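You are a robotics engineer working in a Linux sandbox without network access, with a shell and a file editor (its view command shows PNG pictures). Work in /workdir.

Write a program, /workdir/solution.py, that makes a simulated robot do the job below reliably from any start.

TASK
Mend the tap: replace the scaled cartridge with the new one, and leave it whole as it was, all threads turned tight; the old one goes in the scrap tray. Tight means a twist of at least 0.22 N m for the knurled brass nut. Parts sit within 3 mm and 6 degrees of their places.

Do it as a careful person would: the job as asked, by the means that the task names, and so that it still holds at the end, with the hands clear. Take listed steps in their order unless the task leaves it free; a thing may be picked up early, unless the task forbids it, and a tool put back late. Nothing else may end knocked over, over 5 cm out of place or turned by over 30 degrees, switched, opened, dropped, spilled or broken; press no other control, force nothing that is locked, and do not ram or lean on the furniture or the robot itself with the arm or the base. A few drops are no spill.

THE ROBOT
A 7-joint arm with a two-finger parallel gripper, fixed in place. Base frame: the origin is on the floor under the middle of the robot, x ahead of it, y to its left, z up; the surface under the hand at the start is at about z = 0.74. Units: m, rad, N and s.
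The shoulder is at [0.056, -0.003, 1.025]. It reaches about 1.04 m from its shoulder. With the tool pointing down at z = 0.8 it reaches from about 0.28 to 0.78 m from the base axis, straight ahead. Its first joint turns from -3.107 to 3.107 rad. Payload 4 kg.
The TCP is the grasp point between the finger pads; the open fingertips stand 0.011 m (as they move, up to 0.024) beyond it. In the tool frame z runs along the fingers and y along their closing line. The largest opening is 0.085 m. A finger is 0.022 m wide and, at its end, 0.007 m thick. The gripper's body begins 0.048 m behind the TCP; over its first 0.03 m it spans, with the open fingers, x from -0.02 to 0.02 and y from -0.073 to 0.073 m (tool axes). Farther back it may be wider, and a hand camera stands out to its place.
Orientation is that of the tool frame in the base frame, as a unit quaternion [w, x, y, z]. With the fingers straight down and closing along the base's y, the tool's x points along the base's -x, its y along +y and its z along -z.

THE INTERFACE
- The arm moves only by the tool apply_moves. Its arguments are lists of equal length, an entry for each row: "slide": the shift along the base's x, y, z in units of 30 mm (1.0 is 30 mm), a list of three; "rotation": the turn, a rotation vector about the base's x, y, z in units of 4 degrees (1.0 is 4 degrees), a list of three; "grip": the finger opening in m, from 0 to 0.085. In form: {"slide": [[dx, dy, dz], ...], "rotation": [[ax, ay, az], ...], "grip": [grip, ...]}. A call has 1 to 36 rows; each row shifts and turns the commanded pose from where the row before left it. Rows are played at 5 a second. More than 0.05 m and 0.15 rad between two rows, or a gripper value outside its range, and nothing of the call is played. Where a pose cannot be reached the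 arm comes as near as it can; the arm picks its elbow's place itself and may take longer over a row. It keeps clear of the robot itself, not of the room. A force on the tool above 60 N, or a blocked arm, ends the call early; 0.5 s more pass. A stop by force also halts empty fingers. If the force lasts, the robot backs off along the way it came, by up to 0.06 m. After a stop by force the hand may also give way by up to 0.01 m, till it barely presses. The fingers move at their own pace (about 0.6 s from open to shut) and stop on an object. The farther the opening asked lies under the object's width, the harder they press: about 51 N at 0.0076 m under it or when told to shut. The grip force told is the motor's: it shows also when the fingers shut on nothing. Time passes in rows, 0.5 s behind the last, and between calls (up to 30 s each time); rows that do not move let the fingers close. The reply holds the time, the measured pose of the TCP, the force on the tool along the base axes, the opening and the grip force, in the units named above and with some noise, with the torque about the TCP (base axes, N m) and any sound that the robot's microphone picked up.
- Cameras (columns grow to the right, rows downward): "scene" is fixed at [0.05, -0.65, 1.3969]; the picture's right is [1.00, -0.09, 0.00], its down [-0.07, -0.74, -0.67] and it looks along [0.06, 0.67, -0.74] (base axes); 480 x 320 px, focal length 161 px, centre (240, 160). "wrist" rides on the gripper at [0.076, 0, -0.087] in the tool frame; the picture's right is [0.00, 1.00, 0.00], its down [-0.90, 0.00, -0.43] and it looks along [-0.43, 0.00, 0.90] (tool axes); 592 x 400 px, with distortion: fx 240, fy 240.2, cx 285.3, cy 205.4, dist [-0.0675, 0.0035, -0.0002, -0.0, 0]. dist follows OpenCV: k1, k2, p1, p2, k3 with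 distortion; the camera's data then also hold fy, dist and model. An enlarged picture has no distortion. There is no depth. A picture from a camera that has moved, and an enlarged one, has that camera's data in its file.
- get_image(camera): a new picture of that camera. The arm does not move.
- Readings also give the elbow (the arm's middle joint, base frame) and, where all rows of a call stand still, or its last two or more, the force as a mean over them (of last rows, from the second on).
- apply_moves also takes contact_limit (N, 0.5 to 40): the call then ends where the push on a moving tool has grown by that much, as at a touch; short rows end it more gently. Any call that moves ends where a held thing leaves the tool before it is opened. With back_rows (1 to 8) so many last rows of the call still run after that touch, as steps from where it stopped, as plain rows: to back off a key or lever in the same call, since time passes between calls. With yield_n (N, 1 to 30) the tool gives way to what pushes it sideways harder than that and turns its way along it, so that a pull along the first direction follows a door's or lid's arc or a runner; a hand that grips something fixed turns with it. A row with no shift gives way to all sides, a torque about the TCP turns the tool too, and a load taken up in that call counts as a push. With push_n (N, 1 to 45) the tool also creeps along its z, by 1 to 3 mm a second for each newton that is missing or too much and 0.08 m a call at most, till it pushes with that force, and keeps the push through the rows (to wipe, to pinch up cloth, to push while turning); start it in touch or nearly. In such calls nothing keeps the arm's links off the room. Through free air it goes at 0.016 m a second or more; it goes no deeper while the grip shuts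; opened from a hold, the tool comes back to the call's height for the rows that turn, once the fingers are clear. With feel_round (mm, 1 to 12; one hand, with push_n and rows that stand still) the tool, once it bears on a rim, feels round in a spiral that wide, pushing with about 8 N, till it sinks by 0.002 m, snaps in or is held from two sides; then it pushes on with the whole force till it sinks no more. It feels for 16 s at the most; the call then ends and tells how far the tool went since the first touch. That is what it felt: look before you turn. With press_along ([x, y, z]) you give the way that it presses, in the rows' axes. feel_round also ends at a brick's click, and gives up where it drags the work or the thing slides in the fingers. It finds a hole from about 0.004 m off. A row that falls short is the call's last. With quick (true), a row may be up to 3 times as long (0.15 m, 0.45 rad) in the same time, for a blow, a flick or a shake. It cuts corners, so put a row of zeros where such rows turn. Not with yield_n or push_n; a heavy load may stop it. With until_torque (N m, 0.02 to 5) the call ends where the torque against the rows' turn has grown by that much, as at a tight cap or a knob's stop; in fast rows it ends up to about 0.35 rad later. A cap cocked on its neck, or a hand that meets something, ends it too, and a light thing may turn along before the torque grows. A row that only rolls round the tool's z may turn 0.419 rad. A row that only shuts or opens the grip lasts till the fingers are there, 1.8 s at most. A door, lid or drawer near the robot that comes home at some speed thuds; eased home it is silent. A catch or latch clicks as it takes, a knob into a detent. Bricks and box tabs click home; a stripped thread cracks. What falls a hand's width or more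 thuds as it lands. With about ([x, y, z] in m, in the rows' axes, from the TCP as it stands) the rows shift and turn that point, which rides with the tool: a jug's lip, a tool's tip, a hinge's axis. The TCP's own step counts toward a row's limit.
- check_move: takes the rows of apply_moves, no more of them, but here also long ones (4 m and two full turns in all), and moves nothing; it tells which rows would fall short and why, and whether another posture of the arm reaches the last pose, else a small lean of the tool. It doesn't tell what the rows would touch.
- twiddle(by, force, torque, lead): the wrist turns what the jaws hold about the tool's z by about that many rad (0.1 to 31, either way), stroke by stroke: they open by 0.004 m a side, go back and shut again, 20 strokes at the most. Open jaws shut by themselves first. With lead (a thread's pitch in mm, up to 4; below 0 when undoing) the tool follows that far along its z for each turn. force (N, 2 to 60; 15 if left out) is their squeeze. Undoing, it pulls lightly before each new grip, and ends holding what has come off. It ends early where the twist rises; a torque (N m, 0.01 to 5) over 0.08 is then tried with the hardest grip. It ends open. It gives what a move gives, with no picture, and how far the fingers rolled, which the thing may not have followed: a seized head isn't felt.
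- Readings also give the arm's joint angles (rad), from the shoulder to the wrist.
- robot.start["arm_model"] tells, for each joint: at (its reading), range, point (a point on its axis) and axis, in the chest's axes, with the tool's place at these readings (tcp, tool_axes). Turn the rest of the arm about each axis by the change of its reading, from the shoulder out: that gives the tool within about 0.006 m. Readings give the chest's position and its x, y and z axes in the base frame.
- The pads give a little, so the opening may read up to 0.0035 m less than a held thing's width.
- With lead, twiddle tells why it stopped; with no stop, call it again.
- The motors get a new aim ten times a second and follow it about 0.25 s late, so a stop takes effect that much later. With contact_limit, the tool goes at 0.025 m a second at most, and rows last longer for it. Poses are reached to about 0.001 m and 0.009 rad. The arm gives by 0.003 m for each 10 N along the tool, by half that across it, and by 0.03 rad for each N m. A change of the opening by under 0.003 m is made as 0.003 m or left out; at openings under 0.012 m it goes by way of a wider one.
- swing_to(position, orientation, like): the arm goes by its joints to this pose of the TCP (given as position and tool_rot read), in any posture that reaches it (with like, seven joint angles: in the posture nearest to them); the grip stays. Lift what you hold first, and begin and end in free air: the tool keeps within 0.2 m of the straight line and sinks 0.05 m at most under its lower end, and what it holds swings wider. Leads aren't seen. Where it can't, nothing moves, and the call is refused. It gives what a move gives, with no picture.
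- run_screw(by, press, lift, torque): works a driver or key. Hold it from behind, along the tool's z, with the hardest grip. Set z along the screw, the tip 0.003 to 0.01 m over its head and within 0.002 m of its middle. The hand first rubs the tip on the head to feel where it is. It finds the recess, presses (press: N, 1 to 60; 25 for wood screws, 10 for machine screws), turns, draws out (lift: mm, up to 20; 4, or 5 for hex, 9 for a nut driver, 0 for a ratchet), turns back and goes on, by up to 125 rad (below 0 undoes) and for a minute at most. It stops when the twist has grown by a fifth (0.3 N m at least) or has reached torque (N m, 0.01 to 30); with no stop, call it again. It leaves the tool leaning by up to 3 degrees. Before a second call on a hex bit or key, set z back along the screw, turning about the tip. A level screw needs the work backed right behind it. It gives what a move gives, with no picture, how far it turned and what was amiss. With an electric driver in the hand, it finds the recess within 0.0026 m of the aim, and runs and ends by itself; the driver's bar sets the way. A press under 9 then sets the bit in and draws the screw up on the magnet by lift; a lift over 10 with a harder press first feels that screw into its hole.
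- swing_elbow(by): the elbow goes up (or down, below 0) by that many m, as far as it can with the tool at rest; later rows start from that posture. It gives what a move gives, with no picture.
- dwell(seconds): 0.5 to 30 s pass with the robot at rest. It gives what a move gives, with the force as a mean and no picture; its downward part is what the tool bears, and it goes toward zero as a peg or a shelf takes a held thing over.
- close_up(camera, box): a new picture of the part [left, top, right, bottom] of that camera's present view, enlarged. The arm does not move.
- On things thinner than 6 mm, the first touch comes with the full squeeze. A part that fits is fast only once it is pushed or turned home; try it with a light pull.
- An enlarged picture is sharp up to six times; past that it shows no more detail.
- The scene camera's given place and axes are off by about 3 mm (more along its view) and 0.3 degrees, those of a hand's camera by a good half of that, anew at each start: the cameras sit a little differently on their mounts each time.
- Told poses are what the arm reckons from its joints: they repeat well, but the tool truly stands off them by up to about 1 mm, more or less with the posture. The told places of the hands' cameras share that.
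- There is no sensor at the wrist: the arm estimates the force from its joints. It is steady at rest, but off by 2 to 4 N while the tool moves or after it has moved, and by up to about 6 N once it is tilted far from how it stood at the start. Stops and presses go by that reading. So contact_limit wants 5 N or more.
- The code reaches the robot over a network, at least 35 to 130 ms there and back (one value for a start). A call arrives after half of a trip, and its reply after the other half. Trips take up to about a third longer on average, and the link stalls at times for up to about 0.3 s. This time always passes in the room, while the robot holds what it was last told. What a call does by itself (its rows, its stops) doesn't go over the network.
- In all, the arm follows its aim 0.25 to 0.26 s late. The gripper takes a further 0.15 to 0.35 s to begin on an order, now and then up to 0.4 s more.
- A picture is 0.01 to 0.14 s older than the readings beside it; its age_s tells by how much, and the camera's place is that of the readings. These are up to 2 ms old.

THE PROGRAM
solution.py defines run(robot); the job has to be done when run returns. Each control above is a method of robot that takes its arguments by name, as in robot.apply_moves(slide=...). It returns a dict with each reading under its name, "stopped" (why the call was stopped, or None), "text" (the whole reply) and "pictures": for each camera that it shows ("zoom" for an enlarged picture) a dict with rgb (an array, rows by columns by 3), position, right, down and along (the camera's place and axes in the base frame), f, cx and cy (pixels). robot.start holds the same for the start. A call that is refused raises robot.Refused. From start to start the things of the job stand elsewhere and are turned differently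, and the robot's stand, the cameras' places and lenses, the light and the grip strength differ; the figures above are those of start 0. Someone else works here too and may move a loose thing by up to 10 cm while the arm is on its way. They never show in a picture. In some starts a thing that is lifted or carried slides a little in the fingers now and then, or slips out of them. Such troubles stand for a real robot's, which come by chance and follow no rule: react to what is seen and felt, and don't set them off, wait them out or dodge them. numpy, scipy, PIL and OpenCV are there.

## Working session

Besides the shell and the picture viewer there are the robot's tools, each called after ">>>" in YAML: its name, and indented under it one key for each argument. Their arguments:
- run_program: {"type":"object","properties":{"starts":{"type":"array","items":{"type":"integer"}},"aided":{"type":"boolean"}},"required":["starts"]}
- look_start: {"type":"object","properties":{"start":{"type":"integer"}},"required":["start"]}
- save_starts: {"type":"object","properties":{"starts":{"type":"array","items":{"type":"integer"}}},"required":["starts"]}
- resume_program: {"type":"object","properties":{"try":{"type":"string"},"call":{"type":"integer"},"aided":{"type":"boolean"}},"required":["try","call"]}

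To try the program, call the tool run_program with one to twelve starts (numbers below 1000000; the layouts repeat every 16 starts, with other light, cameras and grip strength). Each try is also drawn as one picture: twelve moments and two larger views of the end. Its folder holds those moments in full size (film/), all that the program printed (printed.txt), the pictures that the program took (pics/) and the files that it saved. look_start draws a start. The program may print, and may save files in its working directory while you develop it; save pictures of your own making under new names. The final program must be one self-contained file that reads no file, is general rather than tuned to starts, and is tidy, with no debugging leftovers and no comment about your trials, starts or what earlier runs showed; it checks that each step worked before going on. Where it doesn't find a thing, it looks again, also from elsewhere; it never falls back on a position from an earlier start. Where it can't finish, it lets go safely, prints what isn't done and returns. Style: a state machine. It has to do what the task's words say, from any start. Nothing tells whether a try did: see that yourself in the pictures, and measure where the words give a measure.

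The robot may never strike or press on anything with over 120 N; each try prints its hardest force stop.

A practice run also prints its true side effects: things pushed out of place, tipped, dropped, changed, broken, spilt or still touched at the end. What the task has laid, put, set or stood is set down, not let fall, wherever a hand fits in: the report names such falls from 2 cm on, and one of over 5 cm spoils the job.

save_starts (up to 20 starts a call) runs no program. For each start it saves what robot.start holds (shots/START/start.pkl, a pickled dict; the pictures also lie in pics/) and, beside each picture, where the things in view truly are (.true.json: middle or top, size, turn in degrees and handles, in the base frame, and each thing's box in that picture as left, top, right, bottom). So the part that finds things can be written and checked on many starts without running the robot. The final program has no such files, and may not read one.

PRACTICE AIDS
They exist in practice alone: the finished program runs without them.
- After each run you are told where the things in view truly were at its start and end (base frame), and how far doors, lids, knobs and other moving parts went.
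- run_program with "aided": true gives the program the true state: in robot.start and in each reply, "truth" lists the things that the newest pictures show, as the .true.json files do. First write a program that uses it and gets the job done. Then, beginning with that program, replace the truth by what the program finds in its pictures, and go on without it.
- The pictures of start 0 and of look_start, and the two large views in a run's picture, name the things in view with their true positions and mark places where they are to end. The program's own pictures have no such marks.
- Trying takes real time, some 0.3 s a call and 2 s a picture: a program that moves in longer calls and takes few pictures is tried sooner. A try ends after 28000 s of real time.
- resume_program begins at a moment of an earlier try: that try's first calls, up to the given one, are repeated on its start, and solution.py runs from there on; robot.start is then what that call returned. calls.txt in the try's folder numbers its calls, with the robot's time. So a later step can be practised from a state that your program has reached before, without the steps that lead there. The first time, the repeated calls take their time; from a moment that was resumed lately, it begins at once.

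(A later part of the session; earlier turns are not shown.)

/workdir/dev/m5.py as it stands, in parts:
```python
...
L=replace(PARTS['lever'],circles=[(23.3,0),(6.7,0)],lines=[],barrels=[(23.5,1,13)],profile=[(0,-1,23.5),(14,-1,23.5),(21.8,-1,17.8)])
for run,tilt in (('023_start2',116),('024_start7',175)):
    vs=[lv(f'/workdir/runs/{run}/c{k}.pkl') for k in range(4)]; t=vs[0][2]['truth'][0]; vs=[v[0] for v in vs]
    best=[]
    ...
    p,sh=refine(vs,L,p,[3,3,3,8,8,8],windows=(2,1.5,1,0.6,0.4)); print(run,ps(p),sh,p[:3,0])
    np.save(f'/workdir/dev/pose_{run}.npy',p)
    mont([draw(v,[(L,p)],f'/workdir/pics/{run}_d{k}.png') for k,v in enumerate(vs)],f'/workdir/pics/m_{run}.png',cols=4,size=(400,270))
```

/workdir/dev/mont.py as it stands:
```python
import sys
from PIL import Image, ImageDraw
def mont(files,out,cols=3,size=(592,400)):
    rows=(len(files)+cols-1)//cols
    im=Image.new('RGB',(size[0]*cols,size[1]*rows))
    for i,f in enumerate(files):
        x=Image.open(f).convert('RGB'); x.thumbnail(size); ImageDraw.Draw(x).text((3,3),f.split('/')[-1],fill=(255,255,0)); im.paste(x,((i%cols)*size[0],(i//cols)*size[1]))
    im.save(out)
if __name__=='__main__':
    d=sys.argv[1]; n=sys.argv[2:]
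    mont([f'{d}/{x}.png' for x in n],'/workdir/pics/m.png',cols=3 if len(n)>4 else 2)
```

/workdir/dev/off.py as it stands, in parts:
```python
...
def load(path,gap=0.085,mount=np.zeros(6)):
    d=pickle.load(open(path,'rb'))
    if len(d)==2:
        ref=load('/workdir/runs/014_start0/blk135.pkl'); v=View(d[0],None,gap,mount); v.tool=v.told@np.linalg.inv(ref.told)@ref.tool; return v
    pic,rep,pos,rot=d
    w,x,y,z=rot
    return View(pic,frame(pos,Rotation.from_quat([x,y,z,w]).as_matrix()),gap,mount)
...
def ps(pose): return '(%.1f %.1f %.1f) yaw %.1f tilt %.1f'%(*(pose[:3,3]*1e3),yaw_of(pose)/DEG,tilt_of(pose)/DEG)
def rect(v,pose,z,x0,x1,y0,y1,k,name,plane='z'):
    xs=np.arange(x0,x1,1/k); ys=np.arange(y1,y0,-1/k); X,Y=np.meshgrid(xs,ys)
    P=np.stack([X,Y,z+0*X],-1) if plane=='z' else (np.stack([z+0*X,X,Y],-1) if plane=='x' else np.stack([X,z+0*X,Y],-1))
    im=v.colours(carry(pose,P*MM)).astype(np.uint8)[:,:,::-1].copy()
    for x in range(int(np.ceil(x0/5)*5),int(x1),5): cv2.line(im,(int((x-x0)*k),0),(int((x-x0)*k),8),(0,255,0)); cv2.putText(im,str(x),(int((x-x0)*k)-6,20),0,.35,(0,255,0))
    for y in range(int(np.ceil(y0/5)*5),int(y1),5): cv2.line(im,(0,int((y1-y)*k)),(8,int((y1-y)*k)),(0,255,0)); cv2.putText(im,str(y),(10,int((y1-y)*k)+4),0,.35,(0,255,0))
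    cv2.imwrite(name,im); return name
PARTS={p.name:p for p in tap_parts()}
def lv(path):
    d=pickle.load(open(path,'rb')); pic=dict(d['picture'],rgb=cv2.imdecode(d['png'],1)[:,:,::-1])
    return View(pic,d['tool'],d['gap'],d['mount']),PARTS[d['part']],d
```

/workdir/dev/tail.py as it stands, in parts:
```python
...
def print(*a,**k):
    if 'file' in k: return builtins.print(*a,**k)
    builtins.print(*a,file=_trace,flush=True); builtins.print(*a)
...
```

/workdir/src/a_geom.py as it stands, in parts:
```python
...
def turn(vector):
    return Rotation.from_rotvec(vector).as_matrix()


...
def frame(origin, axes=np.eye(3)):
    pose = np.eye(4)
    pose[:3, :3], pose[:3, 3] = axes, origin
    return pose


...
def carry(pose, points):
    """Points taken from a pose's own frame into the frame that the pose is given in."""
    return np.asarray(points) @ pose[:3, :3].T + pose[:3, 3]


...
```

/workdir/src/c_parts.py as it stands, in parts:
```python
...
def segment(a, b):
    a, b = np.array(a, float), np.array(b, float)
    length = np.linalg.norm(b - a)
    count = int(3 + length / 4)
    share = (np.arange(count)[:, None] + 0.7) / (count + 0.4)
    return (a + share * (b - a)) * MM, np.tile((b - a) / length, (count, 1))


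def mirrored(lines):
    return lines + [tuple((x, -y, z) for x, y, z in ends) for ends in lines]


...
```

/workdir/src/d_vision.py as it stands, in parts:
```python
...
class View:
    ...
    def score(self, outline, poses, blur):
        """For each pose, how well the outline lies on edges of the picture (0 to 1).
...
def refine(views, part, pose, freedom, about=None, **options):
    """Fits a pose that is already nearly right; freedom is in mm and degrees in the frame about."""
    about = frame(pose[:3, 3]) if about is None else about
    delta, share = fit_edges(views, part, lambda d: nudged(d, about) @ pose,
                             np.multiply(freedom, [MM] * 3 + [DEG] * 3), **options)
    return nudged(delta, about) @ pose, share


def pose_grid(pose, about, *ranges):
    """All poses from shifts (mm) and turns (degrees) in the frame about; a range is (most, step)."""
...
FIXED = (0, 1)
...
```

>>> run_program:
  starts: [0,2,3,4,5,8]
  aided: true

```text
start 0: the program ran to its end; ended at 451 s after 187 calls; force stops 0; side effects: wt worn was dropped, not set down; picture: runs/030_start0/film.png
truly, at the start (base frame, m): new cartridge middle [0.323, -0.442, 0.779], turned 59.0 degrees; chrome dome middle [0.453, -0.452, 0.848], turned -135.0 degrees; tap lever middle [0.429, -0.429, 0.886], turned -135.0 degrees; scrap tray top [0.264, -0.582, 0.744], turned -135.0 degrees
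truly, at the end (base frame, m): new cartridge middle [0.323, -0.442, 0.779], turned 59.0 degrees; red limit ring middle [0.497, -0.43, 0.763], turned -125.0 degrees; knurled brass nut middle [0.695, -0.522, 0.749], turned 37.0 degrees; chrome dome middle [0.95, -0.252, 0.76], turned 93.0 degrees; tap lever middle [0.411, -0.272, 0.752], turned 77.0 degrees; scaled cartridge middle [0.62, -0.387, 0.76], turned -125.0 degrees; scrap tray top [0.264, -0.582, 0.744], turned -135.0 degrees
truly, parts that move: plumbing tool box lid turns from 0 (shut) to 105 (open) degrees: -0 at the start, -0 to -0 on the way, -0 at the end
DROPPED lever near [{'name': 'tap lever', 'centre': [0.411, -0.272, 0.752], 'size': [0.047, 0.113, 0.033], 'yaw': 77.0, 'tilt': 175, 'foot_top_z': [0.731, 0.773]}]
DROPPED dome near [{'name': 'chrome dome', 'centre': [0.95, -0.252, 0.76], 'size': [0.054, 0.054, 0.039], 'yaw': 93.0, 'tilt': 180, 'foot_top_z': [0.74, 0.779]}]
the hand cannot get to where it has to go
DROPPED limit near [{'name': 'red limit ring', 'centre': [0.497, -0.43, 0.763], 'size': [0.028, 0.027, 0.01], 'yaw': -125.0, 'tilt': 0, 'foot_top_z': [0.758, 0.767]}]
park: the hand cannot get to where it has to go
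DROPPED nut near [{'name': 'knurled brass nut', 'centre': [0.695, -0.522, 0.749], 'size': [0.049, 0.049, 0.018], 'yaw': 37.0, 'tilt': 180, 'foot_top_z': [0.74, 0.758]}]
the hand cannot get to where it has to go
DROPPED old far [{'name': 'scaled cartridge', 'centre': [0.62, -0.387, 0.76], 'size': [0.035, 0.038, 0.078], 'yaw': -125.0, 'tilt': 83, 'foot_top_z': [0.737, 0.784]}]
END 451s 187 calls; steps left 0

start 2: the program ran to its end; ended at 462 s after 180 calls; force stops 0; side effects: none; picture: runs/030_start2/film.png
truly, at the start (base frame, m): new cartridge middle [0.564, -0.567, 0.779], turned 133.0 degrees; chrome dome middle [0.453, -0.523, 0.848], turned -135.0 degrees; tap lever middle [0.429, -0.5, 0.886], turned -135.0 degrees; scrap tray top [0.264, -0.653, 0.744], turned -135.0 degrees
truly, at the end (base frame, m): new cartridge middle [0.602, -0.612, 0.756], turned -65.0 degrees; red limit ring middle [0.265, -0.368, 0.745], turned 77.0 degrees; knurled brass nut middle [0.486, -0.225, 0.749], turned 42.0 degrees; chrome dome middle [0.59, -0.445, 0.76], turned -180.0 degrees; tap lever middle [0.686, -0.507, 0.757], turned 120.0 degrees; scaled cartridge middle [0.115, -0.561, 0.756], turned 86.0 degrees; scrap tray top [0.276, -0.665, 0.744], turned -124.0 degrees; scrap tray middle [0.276, -0.665, 0.755], turned -124.0 degrees
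park: the hand cannot get to where it has to go
DROPPED lever near [{'name': 'tap lever', 'centre': [0.685, -0.506, 0.757], 'size': [0.047, 0.113, 0.033], 'yaw': 118.0, 'tilt': 0, 'foot_top_z': [0.74, 0.773]}]
the hand cannot get to where it has to go
DROPPED dome far [{'name': 'chrome dome', 'centre': [0.59, -0.445, 0.76], 'size': [0.054, 0.054, 0.039], 'yaw': -180.0, 'tilt': 180, 'foot_top_z': [0.74, 0.779]}]
park: the part has slipped out of the fingers
DROP limit ring goal bench #109 hand-tap [-128.   29.  219.] tap [ 453. -523.] T(265 -368 740) y-13 t0
park: the hand cannot get to where it has to go
DROPPED nut far [{'name': 'knurled brass nut', 'centre': [0.486, -0.225, 0.749], 'size': [0.049, 0.049, 0.018], 'yaw': 42.0, 'tilt': 0, 'foot_top_z': [0.74, 0.758]}]
park: the hand cannot get to where it has to go
park: the part has slipped out of the fingers
DROP old cartridge goal tray #173 hand-tap [-295.  -22.  173.] tap [ 453. -523.] T(115 -561 730) y176 t90
END 462s 180 calls; steps left 0

start 3: the program ran to its end; ended at 193 s after 110 calls; force stops 0; side effects: wt ring is still touched; picture: runs/030_start3/film.png
truly, at the start (base frame, m): new cartridge middle [0.554, -0.393, 0.779], turned -83.0 degrees; chrome dome middle [0.382, -0.452, 0.848], turned -135.0 degrees; tap lever middle [0.358, -0.429, 0.886], turned -135.0 degrees; scrap tray top [0.193, -0.582, 0.744], turned -135.0 degrees
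truly, at the end (base frame, m): new cartridge middle [0.554, -0.393, 0.779], turned -83.0 degrees; red limit ring middle [0.411, -0.363, 0.971], turned -132.0 degrees; knurled brass nut middle [0.382, -0.452, 0.841], turned -135.0 degrees; chrome dome middle [0.261, -0.394, 0.76], turned -109.0 degrees; tap lever middle [0.273, -0.446, 0.752], turned -27.0 degrees; scaled cartridge middle [0.383, -0.454, 0.847], turned -135.0 degrees; scrap tray top [0.193, -0.582, 0.744], turned -135.0 degrees; scrap tray middle [0.193, -0.582, 0.755], turned -135.0 degrees
DROPPED lever near [{'name': 'tap lever', 'centre': [0.273, -0.446, 0.752], 'size': [0.047, 0.113, 0.033], 'yaw': -27.0, 'tilt': 175, 'foot_top_z': [0.731, 0.773]}]
DROPPED dome near [{'name': 'chrome dome', 'centre': [0.261, -0.394, 0.76], 'size': [0.054, 0.054, 0.039], 'yaw': -109.0, 'tilt': 180, 'foot_top_z': [0.74, 0.779]}]
park: the hand cannot get to where it has to go
park: the hand cannot get to where it has to go
park: the hand cannot get to where it has to go
Not done: limit ring to the bench, nut to the bench, old cartridge to the tray
END 193s 110 calls; steps left 3

start 4: the program ran to its end; ended at 80 s after 53 calls; force stops 0; side effects: wt lever is still touched; picture: runs/030_start4/film.png
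truly, at the start (base frame, m): new cartridge middle [0.331, -0.215, 0.779], turned 34.0 degrees; chrome dome middle [0.382, -0.453, 0.848], turned -135.0 degrees; tap lever middle [0.358, -0.429, 0.886], turned -135.0 degrees; scrap tray top [0.193, -0.582, 0.744], turned -135.0 degrees
truly, at the end (base frame, m): new cartridge middle [0.331, -0.215, 0.779], turned 34.0 degrees; red limit ring middle [0.382, -0.453, 0.863], turned -135.0 degrees; chrome dome middle [0.382, -0.453, 0.848], turned -135.0 degrees; tap lever middle [0.32, -0.381, 0.953], turned -143.0 degrees; scrap tray top [0.193, -0.582, 0.744], turned -135.0 degrees; scrap tray middle [0.193, -0.582, 0.755], turned -135.0 degrees; leaflet middle [0.496, -0.717, 0.873], turned -134.0 degrees
park: the hand cannot get to where it has to go
park: the hand cannot get to where it has to go
park: the hand cannot get to where it has to go
Not done: lever to the bench, dome to the bench, limit ring to the bench, nut to the bench, old cartridge to the tray, new cartridge to the tap, nut to the tap, limit ring to the tap, dome to the tap, lever to the tap
END 80s 53 calls; steps left 10

start 5: the program ran to its end; ended at 539 s after 212 calls; force stops 0; side effects: none; picture: runs/030_start5/film.png
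truly, at the start (base frame, m): new cartridge middle [0.646, -0.32, 0.779], turned -77.0 degrees; chrome dome middle [0.453, -0.452, 0.848], turned -135.0 degrees; tap lever middle [0.429, -0.429, 0.886], turned -135.0 degrees; scrap tray top [0.264, -0.582, 0.744], turned -135.0 degrees
truly, at the end (base frame, m): new cartridge middle [0.646, -0.32, 0.779], turned -77.0 degrees; red limit ring middle [0.32, -0.701, 0.753], turned -143.0 degrees; knurled brass nut middle [0.55, -0.221, 0.749], turned 83.0 degrees; chrome dome middle [0.513, -0.516, 0.76], turned -22.0 degrees; tap lever middle [0.53, -0.598, 0.757], turned -35.0 degrees; scaled cartridge middle [0.552, -0.488, 0.756], turned -134.0 degrees; scrap tray top [0.264, -0.582, 0.744], turned -135.0 degrees; scrap tray middle [0.264, -0.582, 0.755], turned -135.0 degrees
park: the hand cannot get to where it has to go
park: the hand cannot get to where it has to go
DROPPED lever near [{'name': 'tap lever', 'centre': [0.53, -0.598, 0.757], 'size': [0.047, 0.113, 0.033], 'yaw': -35.0, 'tilt': 0, 'foot_top_z': [0.74, 0.773]}]
the hand cannot get to where it has to go
DROPPED dome near [{'name': 'chrome dome', 'centre': [0.513, -0.516, 0.76], 'size': [0.054, 0.054, 0.039], 'yaw': -22.0, 'tilt': 180, 'foot_top_z': [0.74, 0.779]}]
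park: the hand cannot get to where it has to go
park: the hand cannot get to where it has to go
DROPPED limit near [{'name': 'red limit ring', 'centre': [0.32, -0.701, 0.753], 'size': [0.028, 0.027, 0.01], 'yaw': -143.0, 'tilt': 90, 'foot_top_z': [0.74, 0.767]}]
the hand cannot get to where it has to go
park: the hand cannot get to where it has to go
park: the hand cannot get to where it has to go
DROPPED nut far [{'name': 'knurled brass nut', 'centre': [0.55, -0.221, 0.749], 'size': [0.049, 0.049, 0.018], 'yaw': 83.0, 'tilt': 180, 'foot_top_z': [0.74, 0.758]}]
DROPPED old far [{'name': 'scaled cartridge', 'centre': [0.552, -0.488, 0.756], 'size': [0.035, 0.038, 0.078], 'yaw': -134.0, 'tilt': 90, 'foot_top_z': [0.73, 0.782]}]
END 539s 212 calls; steps left 0

start 8: the program ran to its end; ended at 211 s after 113 calls; force stops 0; side effects: none; picture: runs/030_start8/film.png
truly, at the start (base frame, m): new cartridge middle [0.591, -0.34, 0.779], turned -17.0 degrees; chrome dome middle [0.453, -0.523, 0.848], turned -135.0 degrees; tap lever middle [0.429, -0.5, 0.886], turned -135.0 degrees; scrap tray top [0.264, -0.653, 0.744], turned -135.0 degrees
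truly, at the end (base frame, m): new cartridge middle [0.591, -0.34, 0.779], turned -17.0 degrees; red limit ring middle [0.622, -0.226, 0.745], turned -5.0 degrees; knurled brass nut middle [0.453, -0.523, 0.841], turned -135.0 degrees; chrome dome middle [0.368, -0.388, 0.76], turned -61.0 degrees; tap lever middle [0.428, -0.369, 0.752], turned 3.0 degrees; scaled cartridge middle [0.454, -0.524, 0.847], turned -135.0 degrees; scrap tray top [0.264, -0.653, 0.744], turned -135.0 degrees; scrap tray middle [0.264, -0.653, 0.755], turned -135.0 degrees
DROPPED lever near [{'name': 'tap lever', 'centre': [0.428, -0.369, 0.752], 'size': [0.047, 0.113, 0.033], 'yaw': 3.0, 'tilt': 175, 'foot_top_z': [0.731, 0.773]}]
DROPPED dome far [{'name': 'chrome dome', 'centre': [0.368, -0.388, 0.76], 'size': [0.054, 0.054, 0.039], 'yaw': -61.0, 'tilt': 180, 'foot_top_z': [0.74, 0.779]}]
park: the hand cannot get to where it has to go
recover: the hand cannot get to where it has to go
recover: the hand cannot get to where it has to go
Not done: limit ring to the bench, nut to the bench, old cartridge to the tray
END 211s 113 calls; steps left 3
```

```bash
cd /workdir && ls runs/030_*/*_c[012].pkl | tr '\n' ' '; python3 - <<'E'
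exec(open('/workdir/dev/off.py').read())
out=[]
for f in sorted(glob.glob('runs/030_*/*_c0.pkl'),key=lambda f:f.split('/')[-1]):
    v,part,d=lv(f); n='pics/%s_%s.png'%(f.split('/')[1][4:],f.split('/')[2][:-4])
    cv2.imwrite(n,v.picture['rgb'][:,:,::-1]); out.append(n)
mont(out,'pics/m.png',cols=5,size=(380,257))
E
```

```text
runs/030_start0/lever_c0.pkl runs/030_start0/lever_c1.pkl runs/030_start0/lever_c2.pkl runs/030_start0/limit_c0.pkl runs/030_start0/limit_c1.pkl runs/030_start0/limit_c2.pkl runs/030_start0/old_c0.pkl runs/030_start0/old_c1.pkl runs/030_start0/old_c2.pkl runs/030_start2/dome_c0.pkl runs/030_start2/dome_c1.pkl runs/030_start2/dome_c2.pkl runs/030_start2/nut_c0.pkl runs/030_start2/nut_c1.pkl runs/030_start2/nut_c2.pkl runs/030_start3/dome_c0.pkl runs/030_start3/dome_c1.pkl runs/030_start3/dome_c2.pkl runs/030_start3/lever_c0.pkl runs/030_start3/lever_c1.pkl runs/030_start3/lever_c2.pkl runs/030_start5/dome_c0.pkl runs/030_start5/dome_c1.pkl runs/030_start5/dome_c2.pkl runs/030_start5/lever_c0.pkl runs/030_start5/limit_c0.pkl runs/030_start5/nut_c0.pkl runs/030_start5/nut_c1.pkl runs/030_start5/nut_c2.pkl runs/030_start5/old_c0.pkl runs/030_start5/old_c1.pkl runs/030_start5/old_c2.pkl runs/030_start8/dome_c0.pkl runs/030_start8/dome_c1.pkl runs/030_start8/dome_c2.pkl runs/030_start8/lever_c0.pkl runs/030_start8/lever_c1.pkl runs/030_start8/lever_c2.pkl 
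```

View /workdir/pics/m.png

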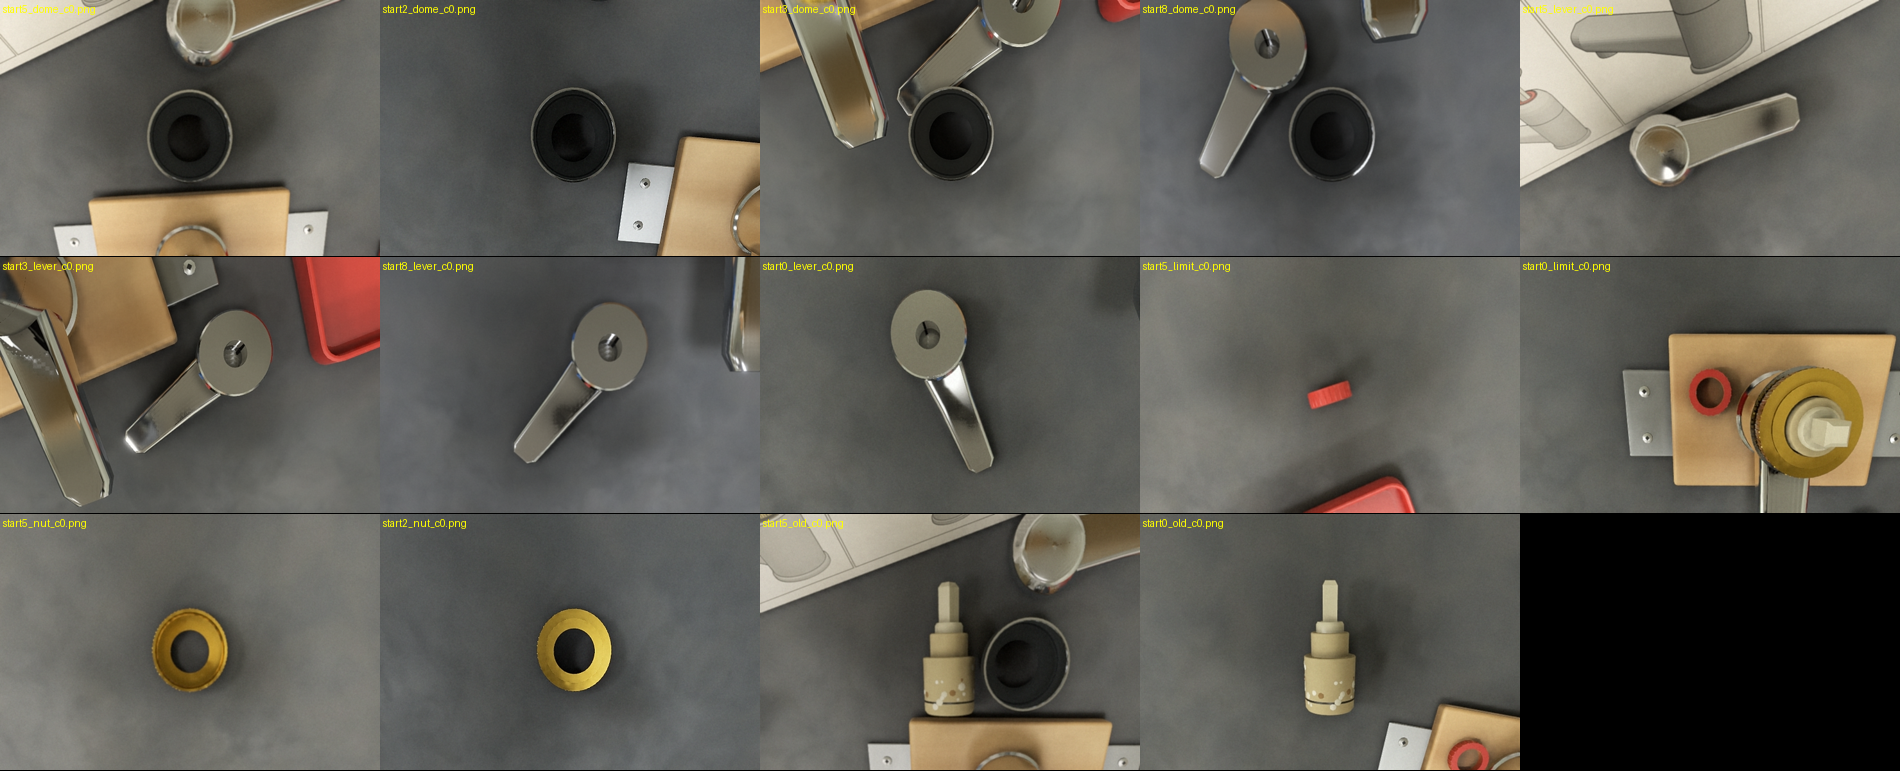

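```bash
cd /workdir && cat > dev/m6.py <<'E'
exec(open('/workdir/dev/off.py').read())
L=replace(PARTS['lever'],circles=[(23.3,0),(6.7,0)],lines=mirrored([((26,12.6,15),(42,11.5,19.5)),((42,11.5,19.5),(83,10.3,29))]))
out=[]
for run in ('023_start2','024_start7'):
    vs=[lv(f'/workdir/runs/{run}/c{k}.pkl')[0] for k in range(4)]
    p=np.load(f'dev/pose_{run}.npy')
    ps_=pose_grid(p,p,*[FIXED]*5,(180,1)); ol=[np.vstack(c) for c in zip(*(segment(*e) for e in L.lines))]
    s=sum(v.score(ol,ps_,1.0) for v in vs); p=ps_[s.argmax()]
    p,sh=refine(vs,L,p,[2,2,2,4,4,4],windows=(2,1.5,1,0.6,0.4)); print(ps(p),sh); np.save(f'dev/pose_{run}.npy',p)
    for k,v in enumerate(vs):
        e=carry(np.linalg.inv(p),v.eye); print(k,np.round(e*1e3))
    if run[2]=='3':
        for k in (1,3):
            sy=np.sign(carry(np.linalg.inv(p),vs[k].eye)[1])
            out.append(rect(vs[k],p,sy*11.5,-30,100,-10,45,7,f'pics/a{k}.png','y'))
    else:
        sl=p@frame([0.042,0,0.017],turn([0,-math.atan2(10.5,41),0]))
        out.append(rect(vs[2],sl,0,-72,58,-27,28,7,'pics/b2.png')); out.append(rect(vs[0],sl,0,-72,58,-27,28,7,'pics/b0.png'))
mont(out,'pics/m.png',cols=2,size=(910,385))
E
python3 dev/m6.py
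```

```text
(433.1 -354.7 767.7) yaw 54.3 tilt 115.4 0.5564784053156147
0 [  1. 229. -93.]
1 [ 73. 240. -91.]
2 [-75. 219. -92.]
3 [  8. 181. -18.]
(489.0 -251.2 764.4) yaw 40.1 tilt 173.2 0.5066225165562914
0 [  58.   13. -243.]
1 [ 125.  -12. -237.]
2 [  -8.   41. -248.]
3 [  65.   47. -164.]
```

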